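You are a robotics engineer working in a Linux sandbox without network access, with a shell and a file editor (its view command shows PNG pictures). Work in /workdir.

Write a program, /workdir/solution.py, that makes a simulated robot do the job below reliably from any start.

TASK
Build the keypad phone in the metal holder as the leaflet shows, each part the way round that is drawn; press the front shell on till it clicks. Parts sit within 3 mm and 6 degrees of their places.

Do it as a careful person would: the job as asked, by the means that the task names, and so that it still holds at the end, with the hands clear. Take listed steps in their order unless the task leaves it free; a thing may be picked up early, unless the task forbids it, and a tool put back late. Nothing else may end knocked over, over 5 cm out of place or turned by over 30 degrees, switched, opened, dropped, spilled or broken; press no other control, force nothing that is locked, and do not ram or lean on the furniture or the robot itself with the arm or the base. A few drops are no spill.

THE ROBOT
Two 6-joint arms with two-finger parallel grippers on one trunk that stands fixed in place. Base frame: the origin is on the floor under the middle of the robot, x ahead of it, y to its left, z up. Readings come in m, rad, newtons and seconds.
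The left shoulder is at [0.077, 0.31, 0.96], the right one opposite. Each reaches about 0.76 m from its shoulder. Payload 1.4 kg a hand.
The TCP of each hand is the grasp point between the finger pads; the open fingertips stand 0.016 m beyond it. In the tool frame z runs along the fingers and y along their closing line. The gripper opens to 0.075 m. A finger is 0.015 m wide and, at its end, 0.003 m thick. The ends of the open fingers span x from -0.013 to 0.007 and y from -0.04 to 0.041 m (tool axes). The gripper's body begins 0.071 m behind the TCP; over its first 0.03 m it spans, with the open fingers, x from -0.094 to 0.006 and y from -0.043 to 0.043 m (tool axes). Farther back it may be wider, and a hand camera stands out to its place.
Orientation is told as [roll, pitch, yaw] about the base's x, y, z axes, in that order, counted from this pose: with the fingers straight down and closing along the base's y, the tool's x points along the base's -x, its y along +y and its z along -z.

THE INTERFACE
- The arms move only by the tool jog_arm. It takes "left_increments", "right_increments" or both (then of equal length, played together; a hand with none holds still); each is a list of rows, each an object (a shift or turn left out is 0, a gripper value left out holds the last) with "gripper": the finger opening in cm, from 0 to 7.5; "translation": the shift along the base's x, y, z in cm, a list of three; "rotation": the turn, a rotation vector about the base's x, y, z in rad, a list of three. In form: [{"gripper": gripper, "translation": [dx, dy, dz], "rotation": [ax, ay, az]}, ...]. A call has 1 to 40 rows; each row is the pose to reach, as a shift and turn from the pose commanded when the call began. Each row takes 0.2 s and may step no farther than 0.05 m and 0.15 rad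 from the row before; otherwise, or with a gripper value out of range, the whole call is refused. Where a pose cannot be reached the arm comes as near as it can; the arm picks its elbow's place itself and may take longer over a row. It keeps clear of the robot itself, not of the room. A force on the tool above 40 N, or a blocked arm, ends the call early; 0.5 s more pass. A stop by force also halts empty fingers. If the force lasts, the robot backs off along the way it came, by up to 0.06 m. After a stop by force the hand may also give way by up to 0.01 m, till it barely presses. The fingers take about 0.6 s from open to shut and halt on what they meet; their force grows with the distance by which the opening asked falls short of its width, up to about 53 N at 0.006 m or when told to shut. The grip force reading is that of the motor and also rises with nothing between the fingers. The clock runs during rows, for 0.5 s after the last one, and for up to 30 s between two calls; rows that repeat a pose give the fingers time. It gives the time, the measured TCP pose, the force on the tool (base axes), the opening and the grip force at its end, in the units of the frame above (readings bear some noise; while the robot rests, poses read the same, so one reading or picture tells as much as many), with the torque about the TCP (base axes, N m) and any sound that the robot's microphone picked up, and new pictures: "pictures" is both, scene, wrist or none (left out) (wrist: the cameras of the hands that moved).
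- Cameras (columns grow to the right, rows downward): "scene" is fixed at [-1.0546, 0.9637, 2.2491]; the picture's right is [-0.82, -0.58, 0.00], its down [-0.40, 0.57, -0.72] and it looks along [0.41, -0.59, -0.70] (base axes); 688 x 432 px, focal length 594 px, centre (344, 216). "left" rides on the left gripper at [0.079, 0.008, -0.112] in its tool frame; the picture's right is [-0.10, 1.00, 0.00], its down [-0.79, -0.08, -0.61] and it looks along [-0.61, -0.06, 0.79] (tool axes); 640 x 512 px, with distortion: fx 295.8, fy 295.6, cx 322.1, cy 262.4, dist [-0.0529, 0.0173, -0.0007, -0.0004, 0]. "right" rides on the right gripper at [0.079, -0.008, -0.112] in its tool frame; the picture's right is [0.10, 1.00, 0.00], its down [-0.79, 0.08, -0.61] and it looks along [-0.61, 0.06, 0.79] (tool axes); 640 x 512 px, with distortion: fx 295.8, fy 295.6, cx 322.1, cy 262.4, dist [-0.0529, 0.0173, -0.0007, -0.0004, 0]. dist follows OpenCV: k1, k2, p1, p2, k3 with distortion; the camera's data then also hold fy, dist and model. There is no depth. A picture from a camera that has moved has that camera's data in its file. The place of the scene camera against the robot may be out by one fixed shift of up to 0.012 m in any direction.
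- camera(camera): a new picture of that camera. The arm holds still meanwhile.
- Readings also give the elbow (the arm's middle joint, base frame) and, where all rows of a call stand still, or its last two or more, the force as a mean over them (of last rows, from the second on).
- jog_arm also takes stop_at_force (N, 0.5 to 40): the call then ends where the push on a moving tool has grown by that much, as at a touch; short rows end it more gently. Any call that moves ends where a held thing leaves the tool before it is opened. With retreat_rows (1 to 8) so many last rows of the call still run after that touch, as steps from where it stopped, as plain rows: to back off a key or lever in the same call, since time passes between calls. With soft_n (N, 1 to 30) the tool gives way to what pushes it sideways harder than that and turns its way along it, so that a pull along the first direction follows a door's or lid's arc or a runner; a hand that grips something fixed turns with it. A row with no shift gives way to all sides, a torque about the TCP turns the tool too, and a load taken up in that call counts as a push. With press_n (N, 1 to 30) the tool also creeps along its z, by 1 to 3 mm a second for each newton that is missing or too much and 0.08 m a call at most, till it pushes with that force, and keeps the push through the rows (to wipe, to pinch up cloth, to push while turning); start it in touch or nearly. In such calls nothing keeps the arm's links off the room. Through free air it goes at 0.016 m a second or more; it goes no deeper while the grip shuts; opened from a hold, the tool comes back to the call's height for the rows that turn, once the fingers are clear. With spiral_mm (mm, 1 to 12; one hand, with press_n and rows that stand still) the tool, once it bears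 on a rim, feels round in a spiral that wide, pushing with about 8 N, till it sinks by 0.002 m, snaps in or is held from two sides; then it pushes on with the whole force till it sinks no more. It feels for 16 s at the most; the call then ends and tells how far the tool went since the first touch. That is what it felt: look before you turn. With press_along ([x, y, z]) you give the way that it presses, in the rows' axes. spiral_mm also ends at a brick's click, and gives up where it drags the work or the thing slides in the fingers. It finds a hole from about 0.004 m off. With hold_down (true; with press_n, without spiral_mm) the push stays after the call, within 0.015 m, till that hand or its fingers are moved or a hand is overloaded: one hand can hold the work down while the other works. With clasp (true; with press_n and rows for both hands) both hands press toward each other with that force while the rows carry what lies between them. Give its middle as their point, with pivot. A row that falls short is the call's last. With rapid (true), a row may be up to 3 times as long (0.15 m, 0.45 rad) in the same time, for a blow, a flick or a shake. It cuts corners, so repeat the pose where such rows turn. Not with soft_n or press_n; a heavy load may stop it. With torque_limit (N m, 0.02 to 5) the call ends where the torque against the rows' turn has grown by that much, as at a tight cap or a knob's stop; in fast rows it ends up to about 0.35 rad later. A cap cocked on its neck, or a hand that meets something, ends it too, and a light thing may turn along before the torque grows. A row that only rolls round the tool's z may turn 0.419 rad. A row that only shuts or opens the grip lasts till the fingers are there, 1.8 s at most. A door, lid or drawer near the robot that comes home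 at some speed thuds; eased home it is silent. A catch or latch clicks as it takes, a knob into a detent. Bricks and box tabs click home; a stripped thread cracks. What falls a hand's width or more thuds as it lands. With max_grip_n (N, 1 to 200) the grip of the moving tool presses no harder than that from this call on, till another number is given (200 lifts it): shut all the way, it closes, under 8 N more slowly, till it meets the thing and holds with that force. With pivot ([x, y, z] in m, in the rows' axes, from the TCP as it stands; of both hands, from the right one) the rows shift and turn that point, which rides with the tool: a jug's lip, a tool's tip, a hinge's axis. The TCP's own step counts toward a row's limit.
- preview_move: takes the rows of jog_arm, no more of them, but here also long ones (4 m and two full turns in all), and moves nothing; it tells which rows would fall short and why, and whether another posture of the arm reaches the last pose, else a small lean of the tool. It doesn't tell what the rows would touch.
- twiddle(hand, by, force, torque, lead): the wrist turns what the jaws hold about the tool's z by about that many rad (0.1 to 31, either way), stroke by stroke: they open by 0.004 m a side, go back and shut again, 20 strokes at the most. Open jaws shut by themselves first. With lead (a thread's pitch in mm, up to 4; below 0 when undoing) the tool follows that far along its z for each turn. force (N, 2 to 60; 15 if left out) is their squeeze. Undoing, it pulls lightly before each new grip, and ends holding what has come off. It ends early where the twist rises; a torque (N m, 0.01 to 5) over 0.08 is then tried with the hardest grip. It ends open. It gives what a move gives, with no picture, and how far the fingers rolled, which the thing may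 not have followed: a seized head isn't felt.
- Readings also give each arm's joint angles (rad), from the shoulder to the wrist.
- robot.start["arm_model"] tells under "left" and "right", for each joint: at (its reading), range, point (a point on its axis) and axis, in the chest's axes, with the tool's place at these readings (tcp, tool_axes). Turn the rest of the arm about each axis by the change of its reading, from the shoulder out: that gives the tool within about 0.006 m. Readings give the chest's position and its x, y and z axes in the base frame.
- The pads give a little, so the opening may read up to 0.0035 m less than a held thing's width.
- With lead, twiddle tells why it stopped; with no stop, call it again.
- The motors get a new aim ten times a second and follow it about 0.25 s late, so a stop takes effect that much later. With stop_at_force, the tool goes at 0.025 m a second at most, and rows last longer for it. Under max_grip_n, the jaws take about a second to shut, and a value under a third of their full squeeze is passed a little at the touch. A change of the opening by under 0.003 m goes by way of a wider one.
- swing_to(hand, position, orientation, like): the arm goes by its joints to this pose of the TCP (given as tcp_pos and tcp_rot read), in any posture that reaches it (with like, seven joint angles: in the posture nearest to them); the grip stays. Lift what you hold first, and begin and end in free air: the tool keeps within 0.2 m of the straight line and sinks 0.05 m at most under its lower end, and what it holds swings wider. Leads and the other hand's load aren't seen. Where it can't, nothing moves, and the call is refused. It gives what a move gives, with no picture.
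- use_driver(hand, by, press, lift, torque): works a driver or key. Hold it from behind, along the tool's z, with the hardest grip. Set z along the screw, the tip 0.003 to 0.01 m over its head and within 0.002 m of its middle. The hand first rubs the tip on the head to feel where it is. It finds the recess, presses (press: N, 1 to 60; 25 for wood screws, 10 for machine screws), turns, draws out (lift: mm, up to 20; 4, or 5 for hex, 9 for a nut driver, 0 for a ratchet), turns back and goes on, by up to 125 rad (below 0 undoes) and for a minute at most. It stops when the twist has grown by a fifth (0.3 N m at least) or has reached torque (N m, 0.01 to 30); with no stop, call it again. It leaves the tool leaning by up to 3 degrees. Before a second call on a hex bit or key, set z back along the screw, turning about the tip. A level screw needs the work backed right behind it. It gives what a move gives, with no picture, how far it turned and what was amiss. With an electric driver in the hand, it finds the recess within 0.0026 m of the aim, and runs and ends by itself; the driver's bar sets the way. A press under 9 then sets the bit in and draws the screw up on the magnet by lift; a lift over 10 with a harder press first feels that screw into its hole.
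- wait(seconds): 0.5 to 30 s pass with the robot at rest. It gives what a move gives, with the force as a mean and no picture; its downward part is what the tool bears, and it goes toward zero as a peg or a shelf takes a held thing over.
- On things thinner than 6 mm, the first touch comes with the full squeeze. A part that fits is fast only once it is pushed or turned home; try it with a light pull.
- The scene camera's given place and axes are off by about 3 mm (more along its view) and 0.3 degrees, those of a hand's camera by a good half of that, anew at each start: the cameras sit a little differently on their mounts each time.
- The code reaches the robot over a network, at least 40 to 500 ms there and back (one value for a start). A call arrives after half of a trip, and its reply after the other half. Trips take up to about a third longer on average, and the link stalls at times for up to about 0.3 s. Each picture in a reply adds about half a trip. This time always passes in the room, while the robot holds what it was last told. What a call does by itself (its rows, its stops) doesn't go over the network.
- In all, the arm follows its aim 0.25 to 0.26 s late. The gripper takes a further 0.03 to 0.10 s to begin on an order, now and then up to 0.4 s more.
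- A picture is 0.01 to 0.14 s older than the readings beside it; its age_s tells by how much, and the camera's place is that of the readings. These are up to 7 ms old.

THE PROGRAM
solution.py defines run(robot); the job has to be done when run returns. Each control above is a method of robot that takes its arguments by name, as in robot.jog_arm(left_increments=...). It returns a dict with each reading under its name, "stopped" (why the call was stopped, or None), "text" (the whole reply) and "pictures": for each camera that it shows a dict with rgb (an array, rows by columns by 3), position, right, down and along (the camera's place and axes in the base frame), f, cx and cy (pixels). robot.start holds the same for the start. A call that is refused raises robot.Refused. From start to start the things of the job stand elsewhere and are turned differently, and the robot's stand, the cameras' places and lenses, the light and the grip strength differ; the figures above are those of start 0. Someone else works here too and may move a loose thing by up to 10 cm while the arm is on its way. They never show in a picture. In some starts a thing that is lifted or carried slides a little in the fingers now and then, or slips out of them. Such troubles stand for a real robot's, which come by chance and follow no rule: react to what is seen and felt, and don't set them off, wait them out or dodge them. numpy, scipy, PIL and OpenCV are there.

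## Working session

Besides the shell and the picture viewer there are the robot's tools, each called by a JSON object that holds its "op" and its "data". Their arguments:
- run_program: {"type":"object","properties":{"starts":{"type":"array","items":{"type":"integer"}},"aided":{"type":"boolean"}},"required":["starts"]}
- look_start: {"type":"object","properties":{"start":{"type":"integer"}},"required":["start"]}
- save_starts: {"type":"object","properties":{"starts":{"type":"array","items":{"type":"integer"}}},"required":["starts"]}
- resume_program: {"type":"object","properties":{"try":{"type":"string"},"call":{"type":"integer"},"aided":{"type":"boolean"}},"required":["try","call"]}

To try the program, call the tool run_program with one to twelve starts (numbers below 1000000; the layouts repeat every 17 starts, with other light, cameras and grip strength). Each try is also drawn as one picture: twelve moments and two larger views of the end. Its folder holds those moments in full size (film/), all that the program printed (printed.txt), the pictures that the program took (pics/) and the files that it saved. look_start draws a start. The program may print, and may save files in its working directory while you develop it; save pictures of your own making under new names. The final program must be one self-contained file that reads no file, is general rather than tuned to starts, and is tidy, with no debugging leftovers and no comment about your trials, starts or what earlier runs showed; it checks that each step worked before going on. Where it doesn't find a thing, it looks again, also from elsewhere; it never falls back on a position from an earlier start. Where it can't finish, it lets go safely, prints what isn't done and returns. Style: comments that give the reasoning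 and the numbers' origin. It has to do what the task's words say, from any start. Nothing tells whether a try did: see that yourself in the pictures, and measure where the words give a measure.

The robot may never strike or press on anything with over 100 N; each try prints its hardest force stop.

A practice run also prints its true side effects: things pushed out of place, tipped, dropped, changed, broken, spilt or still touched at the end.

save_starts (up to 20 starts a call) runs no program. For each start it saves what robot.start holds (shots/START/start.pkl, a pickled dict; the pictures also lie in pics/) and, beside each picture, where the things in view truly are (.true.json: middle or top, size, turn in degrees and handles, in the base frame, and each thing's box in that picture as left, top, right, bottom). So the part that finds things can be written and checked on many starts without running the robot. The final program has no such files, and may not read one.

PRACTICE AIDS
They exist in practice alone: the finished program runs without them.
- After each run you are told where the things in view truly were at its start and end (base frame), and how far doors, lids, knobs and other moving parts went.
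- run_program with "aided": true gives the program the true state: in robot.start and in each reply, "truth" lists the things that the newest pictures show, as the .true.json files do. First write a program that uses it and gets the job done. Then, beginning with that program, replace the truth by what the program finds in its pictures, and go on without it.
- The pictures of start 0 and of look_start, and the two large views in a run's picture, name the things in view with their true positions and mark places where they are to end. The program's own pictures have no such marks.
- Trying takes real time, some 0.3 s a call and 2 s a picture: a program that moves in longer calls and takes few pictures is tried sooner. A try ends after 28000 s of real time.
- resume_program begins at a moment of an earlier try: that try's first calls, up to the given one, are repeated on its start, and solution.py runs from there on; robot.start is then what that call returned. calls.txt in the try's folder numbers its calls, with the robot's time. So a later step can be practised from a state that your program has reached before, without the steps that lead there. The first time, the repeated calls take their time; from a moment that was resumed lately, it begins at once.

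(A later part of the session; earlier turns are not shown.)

View /tmp/m_scene_0.png

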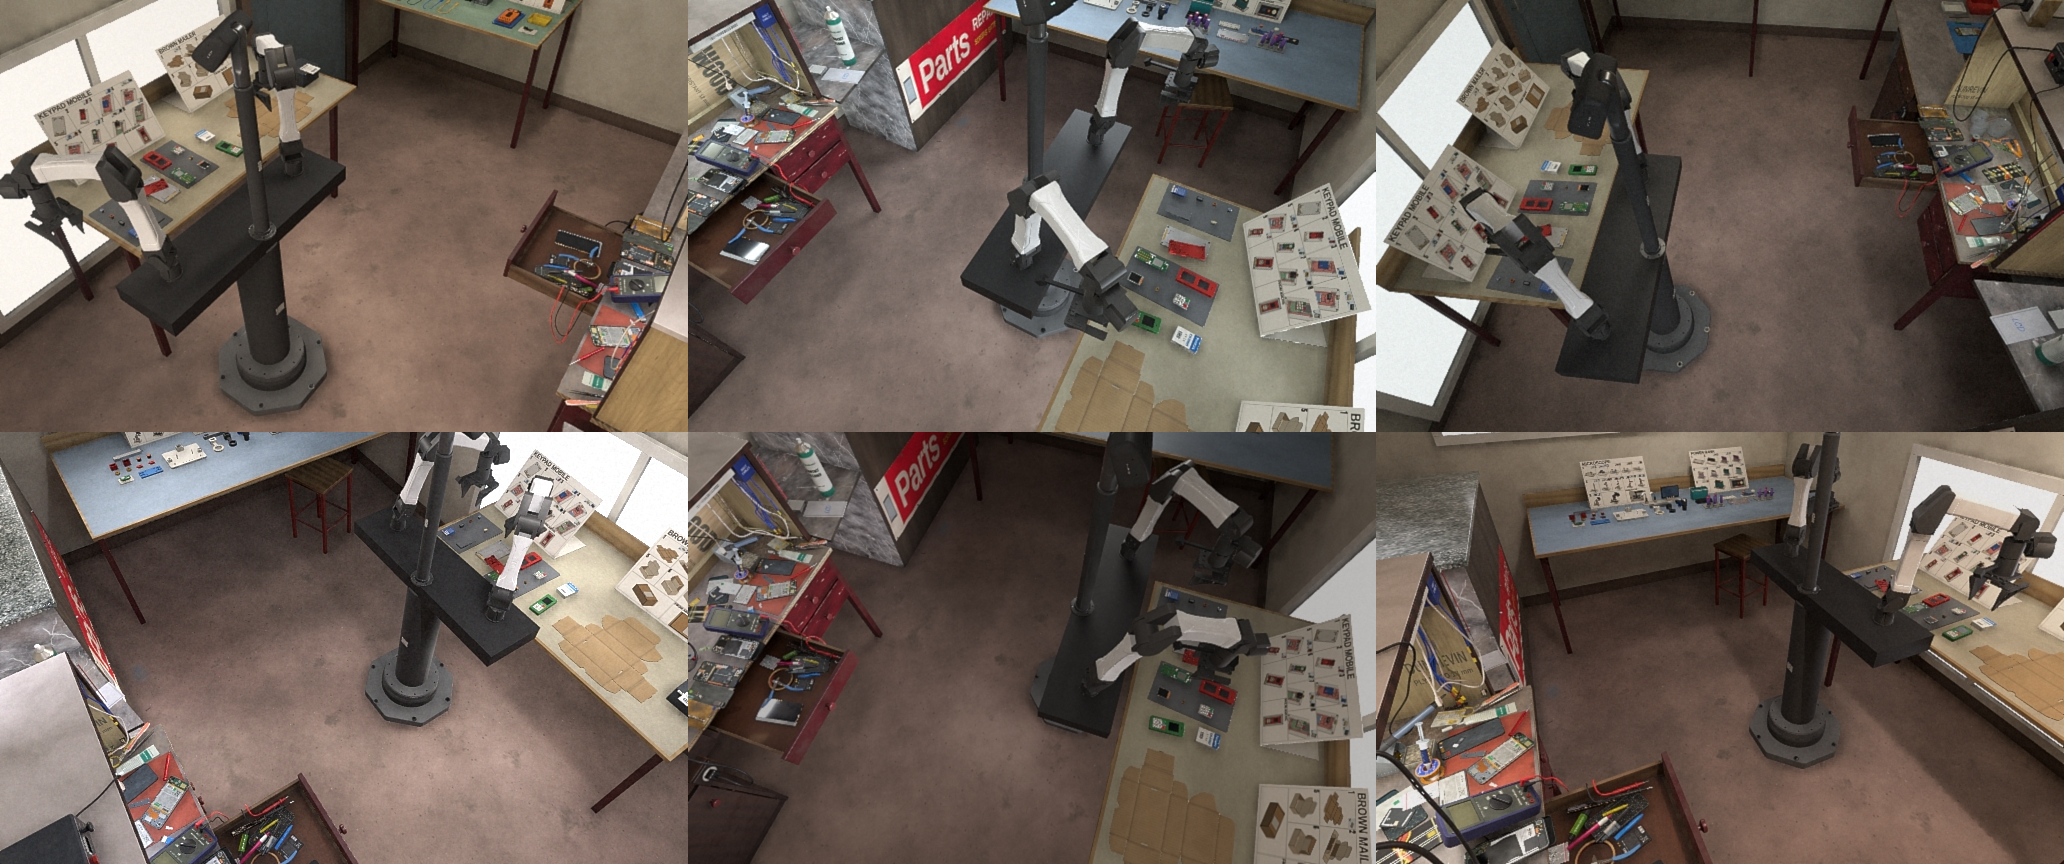

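{"op": "look_start", "data": {"start": 1}}

```text
time: 0.0
left_tcp_pos: [0.2394, 0.4882, 0.9884]
left_tcp_rot: [0.016, -0.003, 0.003]
left_ft_force: [0.6, 0.3, -0.3]
left_wrist_torque: [0.01, 0.0, 0.05]
left_grip_width: 0.0751
left_finger_force: 0.0
left_joint angles: [-0.693, 0.065, 0.0, 1.724, 1.34, 1.581, -0.689]
left_elbow: [0.0881, 0.3241, 1.2231]
right_tcp_pos: [0.2798, -0.434, 0.9909]
right_tcp_rot: [-0.014, 0.003, -0.002]
right_ft_force: [-0.4, -0.5, 0.0]
right_wrist_torque: [-0.02, 0.0, 0.0]
right_grip_width: 0.0751
right_finger_force: 0.0
right_joint angles: [-0.463, 0.087, 0.0, 1.693, 1.36, 1.585, -0.461]
right_elbow: [0.0978, -0.319, 1.223]
chest position: [0.0001, -0.0, 0.96]
chest axes: [[1.0, 0.0004, 0.0], [-0.0004, 1.0, 0.0], [0.0, 0.0, 1.0]]
pictures: runs/002_start1/pics/000_scene.png, runs/002_start1/pics/000_right.png, runs/002_start1/pics/000_left.png
```

View /tmp/m_right_0.png

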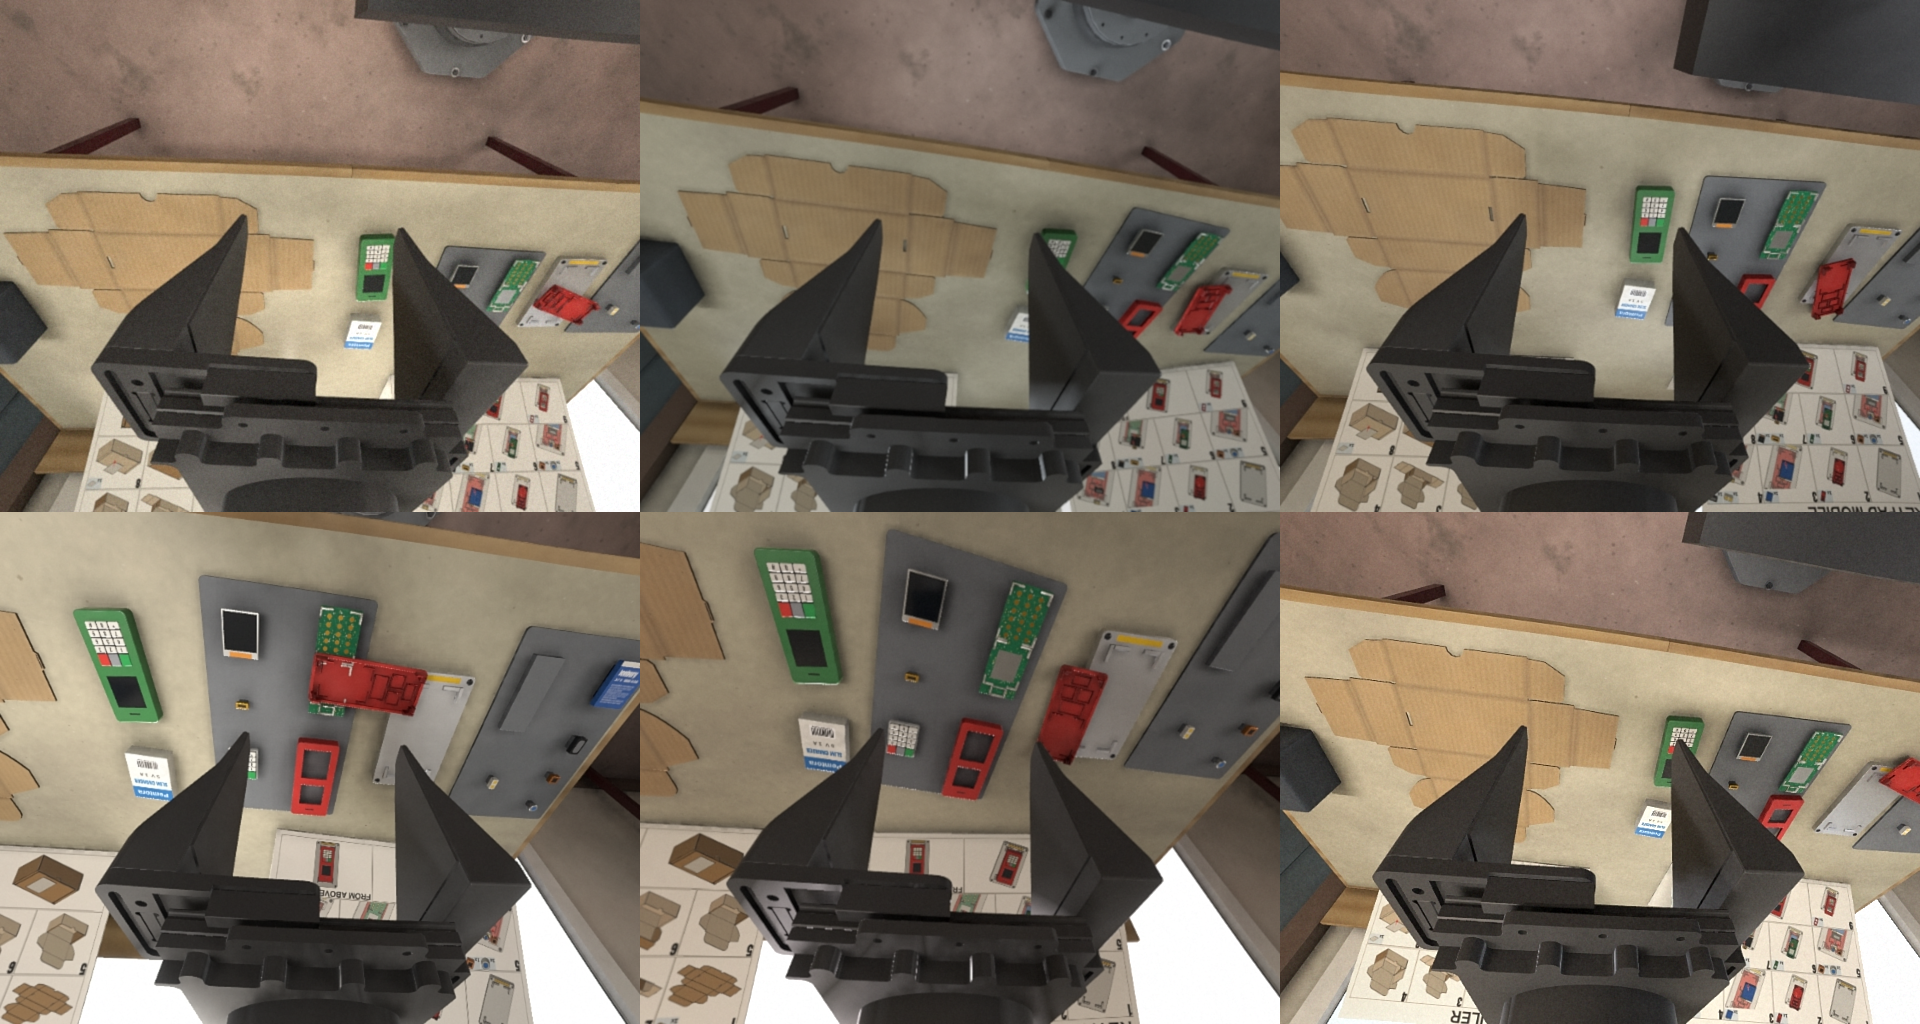

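```bash
cd /workdir; ls runs runs/002_start1 runs/002_start1/pics; python3 -c "
from PIL import Image
a=[Image.open(f'runs/002_start1/pics/000_{c}.png') for c in ['scene','right','left']]
M=Image.new('RGB',(688+1280,512))
M.paste(a[0],(0,0));M.paste(a[1],(688,0));M.paste(a[2],(688+640,0));M.save('/tmp/a.png')"
```

```text
runs:
002_start1

runs/002_start1:
pics

runs/002_start1/pics:
000_left.json
000_left.png
000_right.json
000_right.png
000_scene.json
000_scene.png
```

View /tmp/a.png

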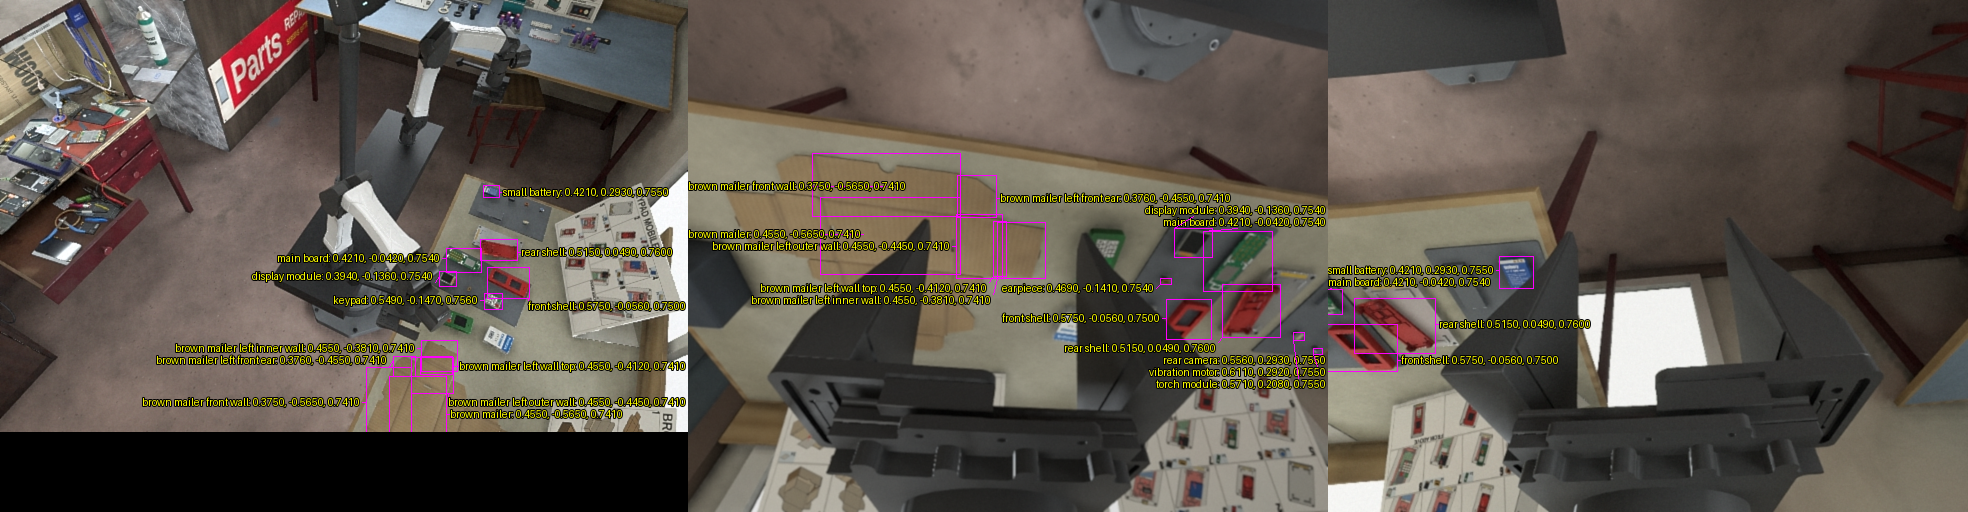

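```bash
mkdir -p /workdir/dev && cd /workdir && cat > dev/base0.py <<'EOF'
import numpy as np, math, time, pickle
from scipy.spatial.transform import Rotation as Rot
R0=np.diag([-1.,1,-1])
def rpy2R(r): return Rot.from_euler('xyz',r).as_matrix()@R0
def R2rpy(R): return Rot.from_matrix(R@R0).as_euler('xyz')
class Arm:
    def __init__(s,robot,side):
        s.r=robot; s.side=side; s.last=robot.start
    @property
    def p(s): return np.array(s.last[s.side+'_tcp_pos'])
    @property
    def R(s): return rpy2R(s.last[s.side+'_tcp_rot'])
    def jog(s,rows,**k):
        s.last=s.r.jog_arm(**{s.side+'_increments':rows},**k); return s.last
    def goto(s,p,rpy,grip=None,step=0.04,hold=0,**k):
        d=np.array(p)-s.p; w=Rot.from_matrix(rpy2R(rpy)@s.R.T).as_rotvec()
        n=int(max(1,math.ceil(np.linalg.norm(d)/step),math.ceil(np.linalg.norm(w)/0.13)))
        rows=[]
        for i in list(range(1,n+1))+[n]*hold:
            r={'translation':list(d*100*i/n),'rotation':list(w*i/n)}
            if grip is not None: r['gripper']=grip*100
            rows.append(r)
        return s.jog(rows,**k)
EOF
cat dev/base0.py > solution.py; cat >> solution.py <<'EOF'
def run(robot):
    print([a for a in dir(robot) if not a.startswith('_')])
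    a=Arm(robot,'right')
    r=a.goto([0.35,-0.2,1.0],[0,0,0],pictures='wrist'); print(r['text']); print(r.keys())
    r=a.goto([0.45,-0.12,1.0],[0,-0.8,0],grip=0.075,pictures='wrist'); print(r['text'])
    for y in (-0.2,-0.07,0.05):
        for (x,z) in ((0.60,1.03),(0.565,0.96),(0.53,0.89)):
            r=a.goto([x,y,z],[0,-0.9,0],pictures='wrist',hold=1); print(r['stopped'],a.p,r['right_tcp_rot'])
    a.goto([0.45,-0.12,1.0],[0,-0.8,0])
    for p in ([0.33,-0.15,0.9],[0.42,-0.15,0.9],[0.36,0.02,0.9]):
        r=a.goto(p,[0,0.3,0],pictures='wrist',hold=1); print(r['stopped'],a.p,r['right_tcp_rot'])
EOF
```

```text
(no output)
```

{"op": "run_program", "data": {"starts": [13], "aided": true}}

```text
start 13: the program ran to its end; ended at 24 s after 15 calls; force stops 0; side effects: none; picture: runs/003_start13/film.png
truly, at the start (base frame, m): rear shell middle [0.271, 0.03, 0.757], turned -108.0 degrees; small battery middle [0.265, 0.24, 0.755], turned 90.0 degrees; loudspeaker middle [0.345, 0.24, 0.755], turned 0.0 degrees; rear camera middle [0.4, 0.24, 0.755], turned -90.0 degrees; vibration motor middle [0.455, 0.24, 0.755], turned -90.0 degrees; torch module middle [0.415, 0.155, 0.755], turned 0.0 degrees; main board middle [0.25, -0.12, 0.754], turned -92.0 degrees; display module middle [0.227, -0.215, 0.754], turned 88.0 degrees; earpiece middle [0.302, -0.217, 0.754], turned -92.0 degrees; keypad middle [0.382, -0.22, 0.756], turned -92.0 degrees; front shell middle [0.399, -0.102, 0.75], turned -98.0 degrees; parts rest middle [0.329, -0.173, 0.746], turned -92.0 degrees; mended phone middle [0.305, -0.31, 0.748], turned -86.0 degrees; parts rest middle [0.355, 0.195, 0.746], turned -90.0 degrees; boxed charger middle [0.445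, -0.31, 0.749], turned -95.0 degrees; leaflet middle [0.664, -0.068, 0.873], turned -88.0 degrees
truly, at the end (base frame, m): rear shell middle [0.271, 0.03, 0.757], turned -108.0 degrees; small battery middle [0.265, 0.24, 0.755], turned 90.0 degrees; loudspeaker middle [0.345, 0.24, 0.755], turned 0.0 degrees; rear camera middle [0.4, 0.24, 0.755], turned -90.0 degrees; vibration motor middle [0.455, 0.24, 0.755], turned -90.0 degrees; torch module middle [0.415, 0.155, 0.755], turned 0.0 degrees; main board middle [0.25, -0.12, 0.754], turned -92.0 degrees; display module middle [0.227, -0.215, 0.754], turned 88.0 degrees; earpiece middle [0.302, -0.217, 0.754], turned -92.0 degrees; keypad middle [0.382, -0.22, 0.756], turned -92.0 degrees; front shell middle [0.399, -0.102, 0.75], turned -98.0 degrees; parts rest middle [0.329, -0.173, 0.746], turned -92.0 degrees; boxed charger middle [0.445, -0.31, 0.749], turned -95.0 degrees; mended phone middle [0.305, -0.31, 0.748], turned -86.0 degrees; leaflet middle [0.664, -0.068, 0.873], turned -88.0 degrees; parts rest middle [0.355, 0.195, 0.746], turned -90.0 degrees
truly, parts that move: brown mailer left inner wall turns from 90 (shut) to 0 (open) degrees: -0 at the start, -0 to -0 on the way, -0 at the end; brown mailer left wall top turns from 90 (shut) to 0 (open) degrees: -0 at the start, -0 to -0 on the way, -0 at the end
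_torque: [0.0, 0.01, -0.02]
left_grip_width: 0.075
left_finger_force: 0.0
left_joint angles: [-0.613, 0.066, 0.0, 1.674, 1.388, 1.588, -0.611]
left_elbow: [0.091, 0.322, 1.2229]
right_tcp_pos: [0.3453, -0.2012, 1.0016]
right_tcp_rot: [0.002, 0.0, 0.0]
right_ft_force: [-1.2, -0.2, -0.7]
right_wrist_torque: [0.0, -0.03, -0.06]
right_grip_width: 0.075
right_finger_force: 0.1
right_joint angles: [0.29, 0.279, 0.0, 1.419, 1.443, 1.567, 0.291]
right_elbow: [0.149, -0.2731, 1.2138]
right joints allow a turn about the tool's z of: [1.745, -2.443]
chest position: [-0.0, -0.0001, 0.96]
chest axes: [[1.0, 0.0, 0.0], [0.0, 1.0, 0.0], [0.0, 0.0, 1.0]]
dict_keys(['stopped', 'text', 'time', 'left_tcp_pos', 'left_tcp_rot', 'left_ft_force', 'left_wrist_torque', 'left_grip_width', 'left_finger_force', 'left_joint angles', 'left_elbow', 'right_tcp_pos', 'right_tcp_rot', 'right_ft_force', 'right_wrist_torque', 'right_grip_width', 'right_finger_force', 'right_joint angles', 'right_elbow', "right joints allow a turn about the tool's z of", 'chest position', 'chest axes', 'truth', 'pictures'])
time: 3.4
left_tcp_pos: [0.2539, 0.4702, 1.0009]
left_tcp_rot: [0.023, -0.001, 0.002]
left_ft_force: [1.8, -0.6, -0.1]
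left_wrist_torque: [0.0, 0.0, -0.02]
left_grip_width: 0.075
left_finger_force: 0.1
left_joint angles: [-0.613, 0.066, 0.0, 1.674, 1.388, 1.588, -0.611]
left_elbow: [0.091, 0.322, 1.2229]
right_tcp_pos: [0.4539, -0.1191, 0.9972]
right_tcp_rot: [0.002, -0.789, -0.006]
right_ft_force: [2.8, 2.0, 0.9]
right_wrist_torque: [0.02, 0.09, 0.01]
right_grip_width: 0.075
right_finger_force: 0.0
right_joint angles: [0.532, 0.138, 0.0, 1.752, 0.538, 1.941, 0.398]
right_elbow: [0.1079, -0.2711, 1.2219]
right joints allow a turn about the tool's z of: [1.571, -2.443]
chest position: [-0.0, -0.0001, 0.96]
chest axes: [[1.0, 0.0, 0.0], [0.0, 1.0, 0.0], [0.0, 0.0, 1.0]]
None [ 0.5995 -0.1993  1.0342] [0.0, -0.918, -0.002]
None [ 0.5681 -0.202   0.9543] [-0.005, -0.887, 0.011]
None [ 0.5304 -0.1998  0.8884] [-0.005, -0.895, 0.002]
None [ 0.596  -0.0697  1.0371] [0.003, -0.914, 0.002]
None [ 0.5657 -0.07    0.9553] [-0.003, -0.888, 0.0]
None [ 0.5302 -0.0697  0.8885] [-0.01, -0.899, 0.009]
None [0.5862 0.0269 1.0056] [0.016, -0.911, -0.008]
None [0.5647 0.0481 0.9539] [-0.01, -0.89, 0.007]
None [0.5298 0.049  0.8881] [-0.012, -0.89, 0.007]
None [ 0.3282 -0.1525  0.9024] [-0.003, 0.302, 0.0]
None [ 0.3896 -0.149   0.9006] [0.005, 0.295, 0.0]
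None [ 0.3835 -0.1191  0.8986] [0.003, 0.292, 0.004]
```

```bash
cd /workdir; ls runs/003_start13 runs/003_start13/pics; cat runs/003_start13/calls.txt | cut -c1-200; cat > dev/mont.py <<'EOF'
import sys
from PIL import Image, ImageDraw
import argparse
ap=argparse.ArgumentParser(); ap.add_argument('files',nargs='+'); ap.add_argument('-o',default='/tmp/a.png'); ap.add_argument('-c',type=int,default=3); ap.add_argument('-s',type=float,default=1); ap.add_argument('-b',default=None); ap.add_argument('-r',type=int,default=0)
a=ap.parse_args()
ims=[]
for f in a.files:
    im=Image.open(f).convert('RGB')
    if a.b: im=im.crop(tuple(map(int,a.b.split(','))))
    if a.r: im=im.rotate(a.r,expand=True)
    im=im.resize((int(im.width*a.s),int(im.height*a.s)),Image.LANCZOS)
    ImageDraw.Draw(im).text((2,2),f.split('/')[-1],fill=(255,255,0))
    ims.append(im)
w=max(i.width for i in ims);h=max(i.height for i in ims)
c=min(a.c,len(ims)); M=Image.new('RGB',(w*c,h*((len(ims)+c-1)//c)))
for i,im in enumerate(ims): M.paste(im,((i%c)*w,(i//c)*h))
M.save(a.o); print(M.size)
EOF
python3 dev/mont.py runs/003_start13/pics/00[2-9]_right.png runs/003_start13/pics/01[01]_right.png -r 180 -c 4 -s 0.75
```

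```text
runs/003_start13:
calls.txt
film
film.png
pics
printed.txt
solution.py

runs/003_start13/pics:
000_left.json
000_left.png
000_right.json
000_right.png
000_scene.json
000_scene.png
001_right.json
001_right.png
002_right.json
002_right.png
003_right.json
003_right.png
005_right.json
005_right.png
006_right.json
006_right.png
007_right.json
007_right.png
008_right.json
008_right.png
010_right.json
010_right.png
011_right.json
011_right.png
012_right.json
012_right.png
013_right.json
013_right.png
016_right.json
016_right.png
017_right.json
017_right.png
019_right.json
019_right.png
1 1.4 s jog_arm
2 3.4 s jog_arm
3 5.2 s jog_arm
4 6.7 s jog_arm
5 7.9 s jog_arm
6 9.9 s jog_arm
7 11.4 s jog_arm
8 12.6 s jog_arm
9 14.3 s jog_arm
10 15.5 s jog_arm
11 16.7 s jog_arm
12 18.6 s jog_arm
13 21.2 s jog_arm
14 22.5 s jog_arm
15 23.5 s jog_arm
(1920, 768)
```

View /tmp/a.png

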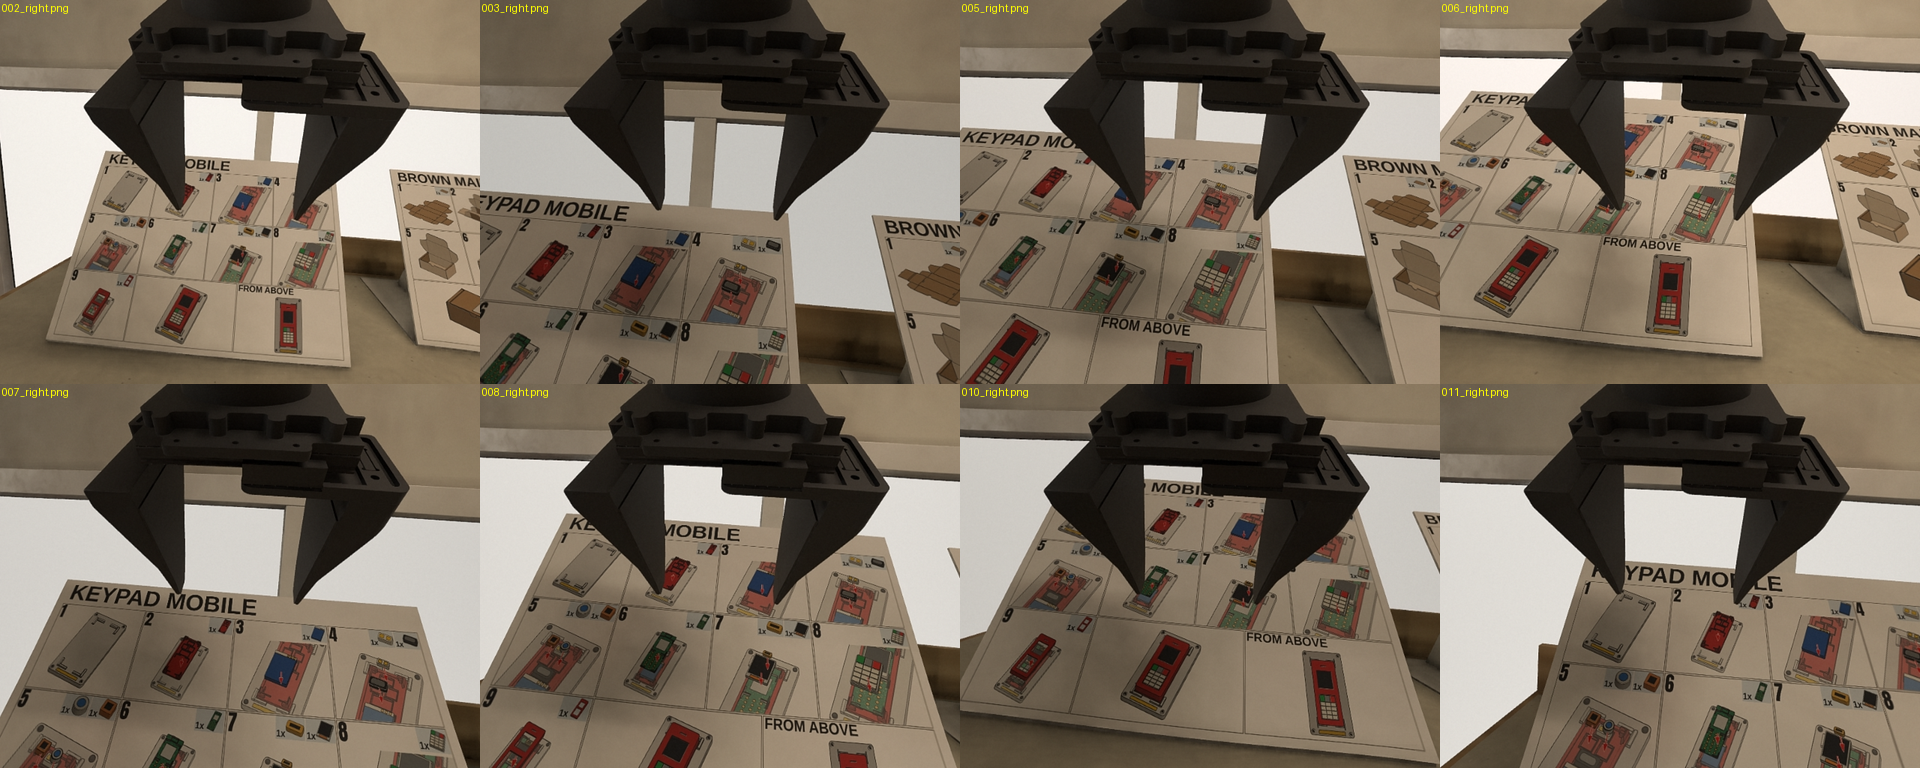

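```bash
cd /workdir; python3 dev/mont.py runs/003_start13/pics/007_right.png runs/003_start13/pics/008_right.png -r 180 -c 1 -s 3 -b 20,0,640,300 -o /tmp/a.png;  python3 dev/mont.py runs/003_start13/pics/01[679]_right.png -r 180 -c 3 -s 1 -o /tmp/b.png
```

```text
(1860, 1800)
(1920, 512)
```

View /tmp/a.png

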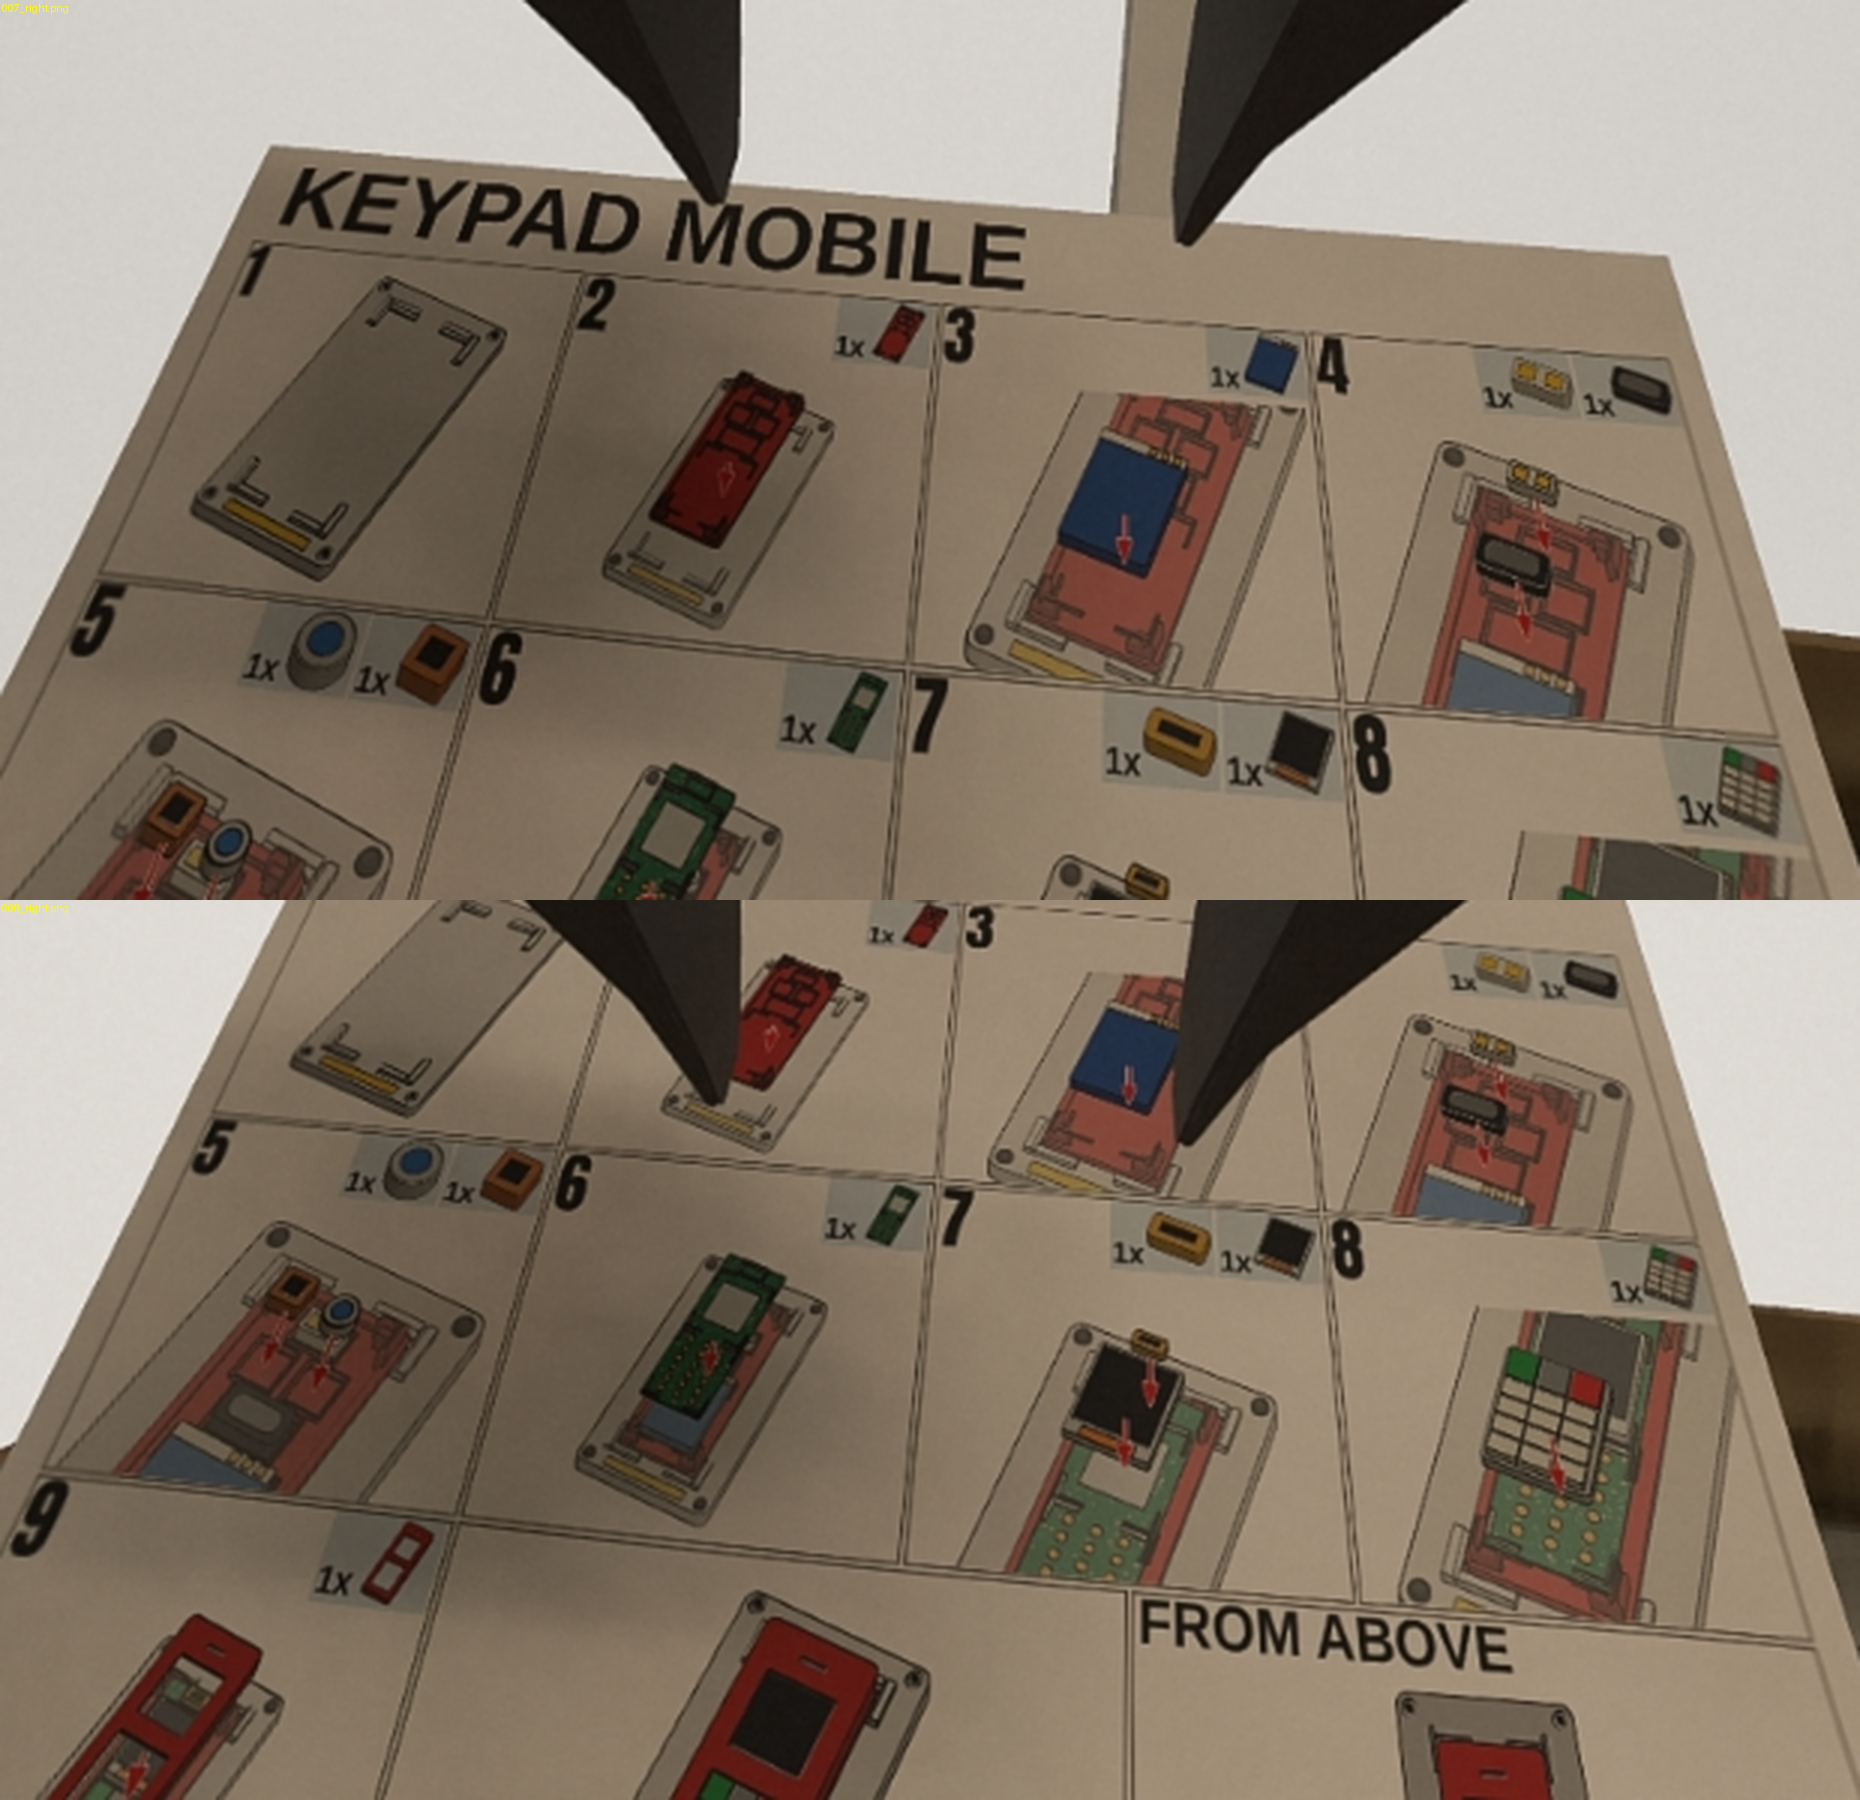

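View /tmp/b.png

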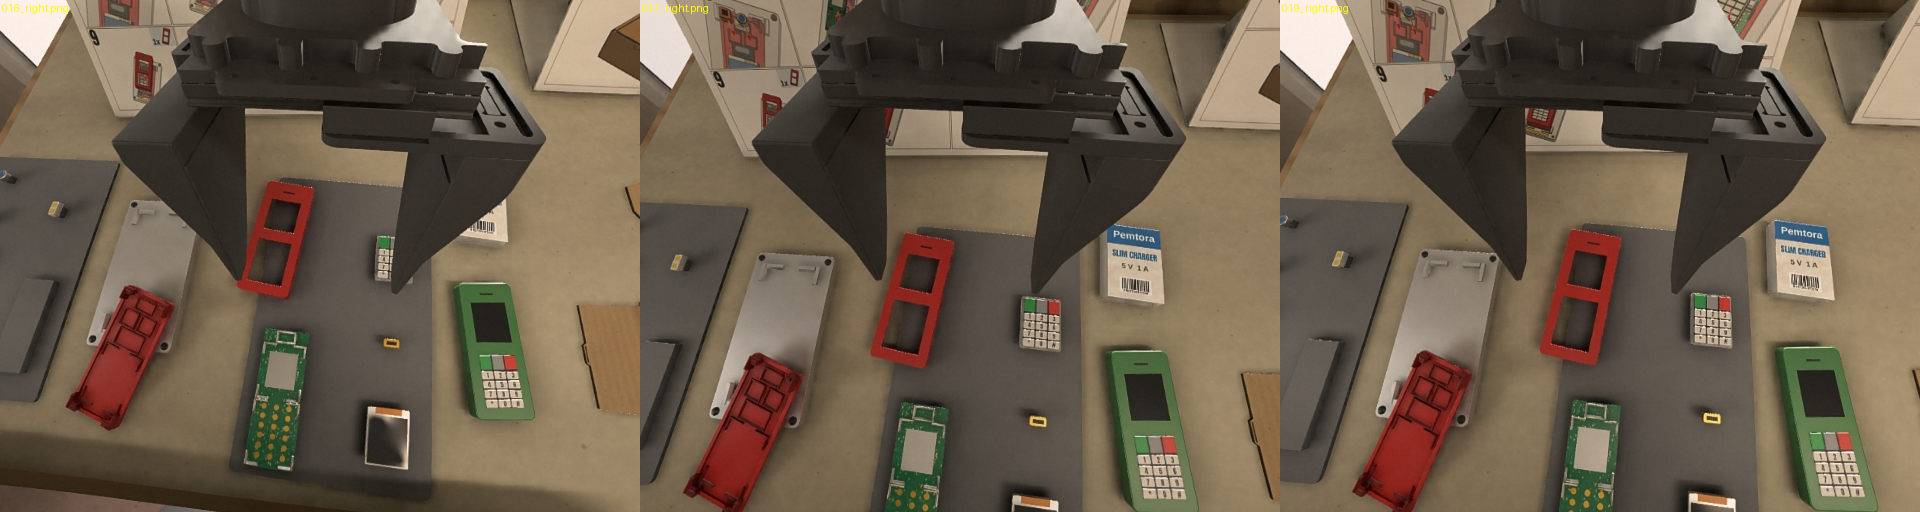

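View /workdir/runs/003_start13/film.png

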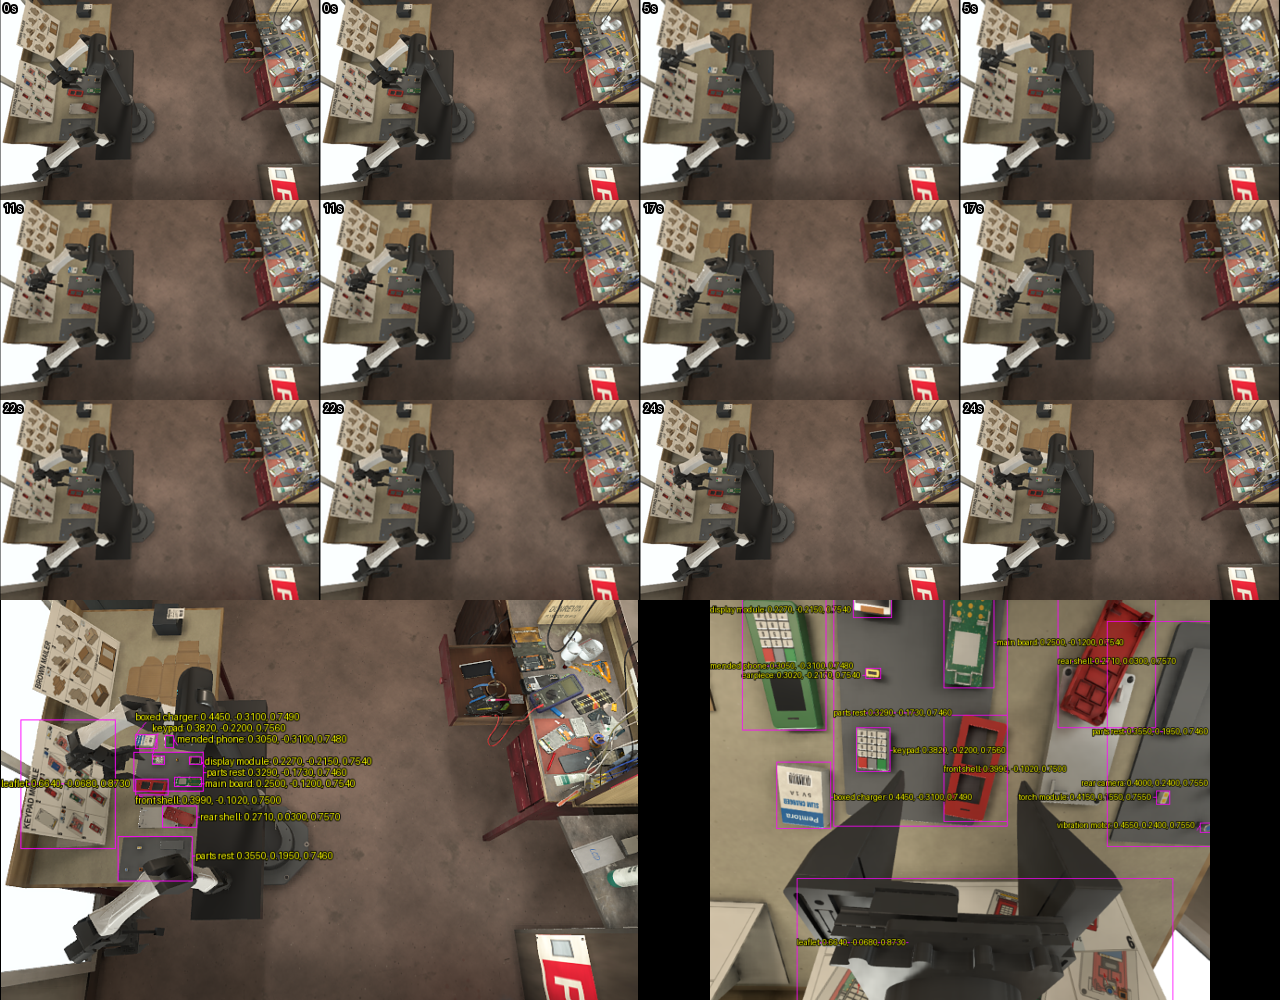

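```bash
cd /workdir; ls -la runs/003_start13/film; head -c 1500 runs/003_start13/printed.txt; cat runs/003_start13/pics/017_right.json
```

```text
total 3584
drwxr-xr-x 2 agent agent   4096 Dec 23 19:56 .
drwxr-xr-x 4 agent agent   4096 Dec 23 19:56 ..
-rw-r--r-- 1 agent agent 340423 Jan  1  1970 00_0s.png
-rw-r--r-- 1 agent agent 340423 Jan  1  1970 01_0s.png
-rw-r--r-- 1 agent agent 285043 Jan  1  1970 02_5s.png
-rw-r--r-- 1 agent agent 285043 Jan  1  1970 03_5s.png
-rw-r--r-- 1 agent agent 284710 Jan  1  1970 04_11s.png
-rw-r--r-- 1 agent agent 284710 Jan  1  1970 05_11s.png
-rw-r--r-- 1 agent agent 284783 Jan  1  1970 06_17s.png
-rw-r--r-- 1 agent agent 284783 Jan  1  1970 07_17s.png
-rw-r--r-- 1 agent agent 284955 Jan  1  1970 08_22s.png
-rw-r--r-- 1 agent agent 284955 Jan  1  1970 09_22s.png
-rw-r--r-- 1 agent agent 338597 Jan  1  1970 10_24s.png
-rw-r--r-- 1 agent agent 338597 Jan  1  1970 11_24s.png
['Refused', 'start']
time: 1.4
left_tcp_pos: [0.2539, 0.4702, 1.0009]
left_tcp_rot: [0.023, -0.001, 0.002]
left_ft_force: [0.0, 1.6, -0.7]
left_wrist_torque: [0.0, 0.01, -0.02]
left_grip_width: 0.075
left_finger_force: 0.0
left_joint angles: [-0.613, 0.066, 0.0, 1.674, 1.388, 1.588, -0.611]
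left_elbow: [0.091, 0.322, 1.2229]
right_tcp_pos: [0.3453, -0.2012, 1.0016]
right_tcp_rot: [0.002, 0.0, 0.0]
right_ft_force: [-1.2, -0.2, -0.7]
right_wrist_torque: [0.0, -0.03, -0.06]
right_grip_width: 0.075
right_finger_force: 0.1
right_joint angles: [0.29, 0.279, 0.0, 1.419, 1.443, 1.567, 0.291]
right_elbow: [0.149, -0.2731, 1.2138]
right joints allow a turn about the tool's z of: [1.745, -2.443]
chest position: [-0.0, -0.0001, 0.96]
chest axes: [[1.0, 0.0, 0.0], [0.0, 1.0, 0.0], [0.0, 0.0, 1.0]]
dict_keys(['stopped', 'text', 'time', 'left_tcp_pos', 'left_tcp_rot', 'left_ft_force', 'left_wrist_torque', 'left_grip_width', 'left_finger_force', 'left_joint angles', 'left_elbow', 'right_tcp_pos', 'right_tcp_rot', 'right_ft_force', 'right_wrist_torque', 'right_grip_width', 'right_finger_force', 'right_joint angles', 'right_elbow', "right joints allow a turn about the tool's z of", 'chest position', 'chest axes', 'truth', 'pictures'])
time: 3.4
left_tcp_pos: [0.2539, 0.4702, 1.0009]
left_tcp_rot: [0.023, -0.001, 0.002]
left_ft_force: [1.8, -0.6, -0.1]
left_wrist_torque: [0.0, 0.0, -0.02]
left_grip_width: 0.075
left_finger_force: 0.1
left_joint angles: [-0.613, 0.066, 0.0, 1.674, 1.388, 1.588, {"position": [0.3472, -0.1567, 1.0311], "right": [-0.0917, 0.9952, 0.0342], "down": [0.9317, 0.0736, 0.3557], "along": [0.3514, 0.0644, -0.9339], "f": 295.8, "cx": 322.1, "cy": 262.4, "fy": 295.6, "dist": [-0.0529, 0.0173, -0.0007, -0.0004, 0], "model": "radial", "age_s": 0.032}
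```

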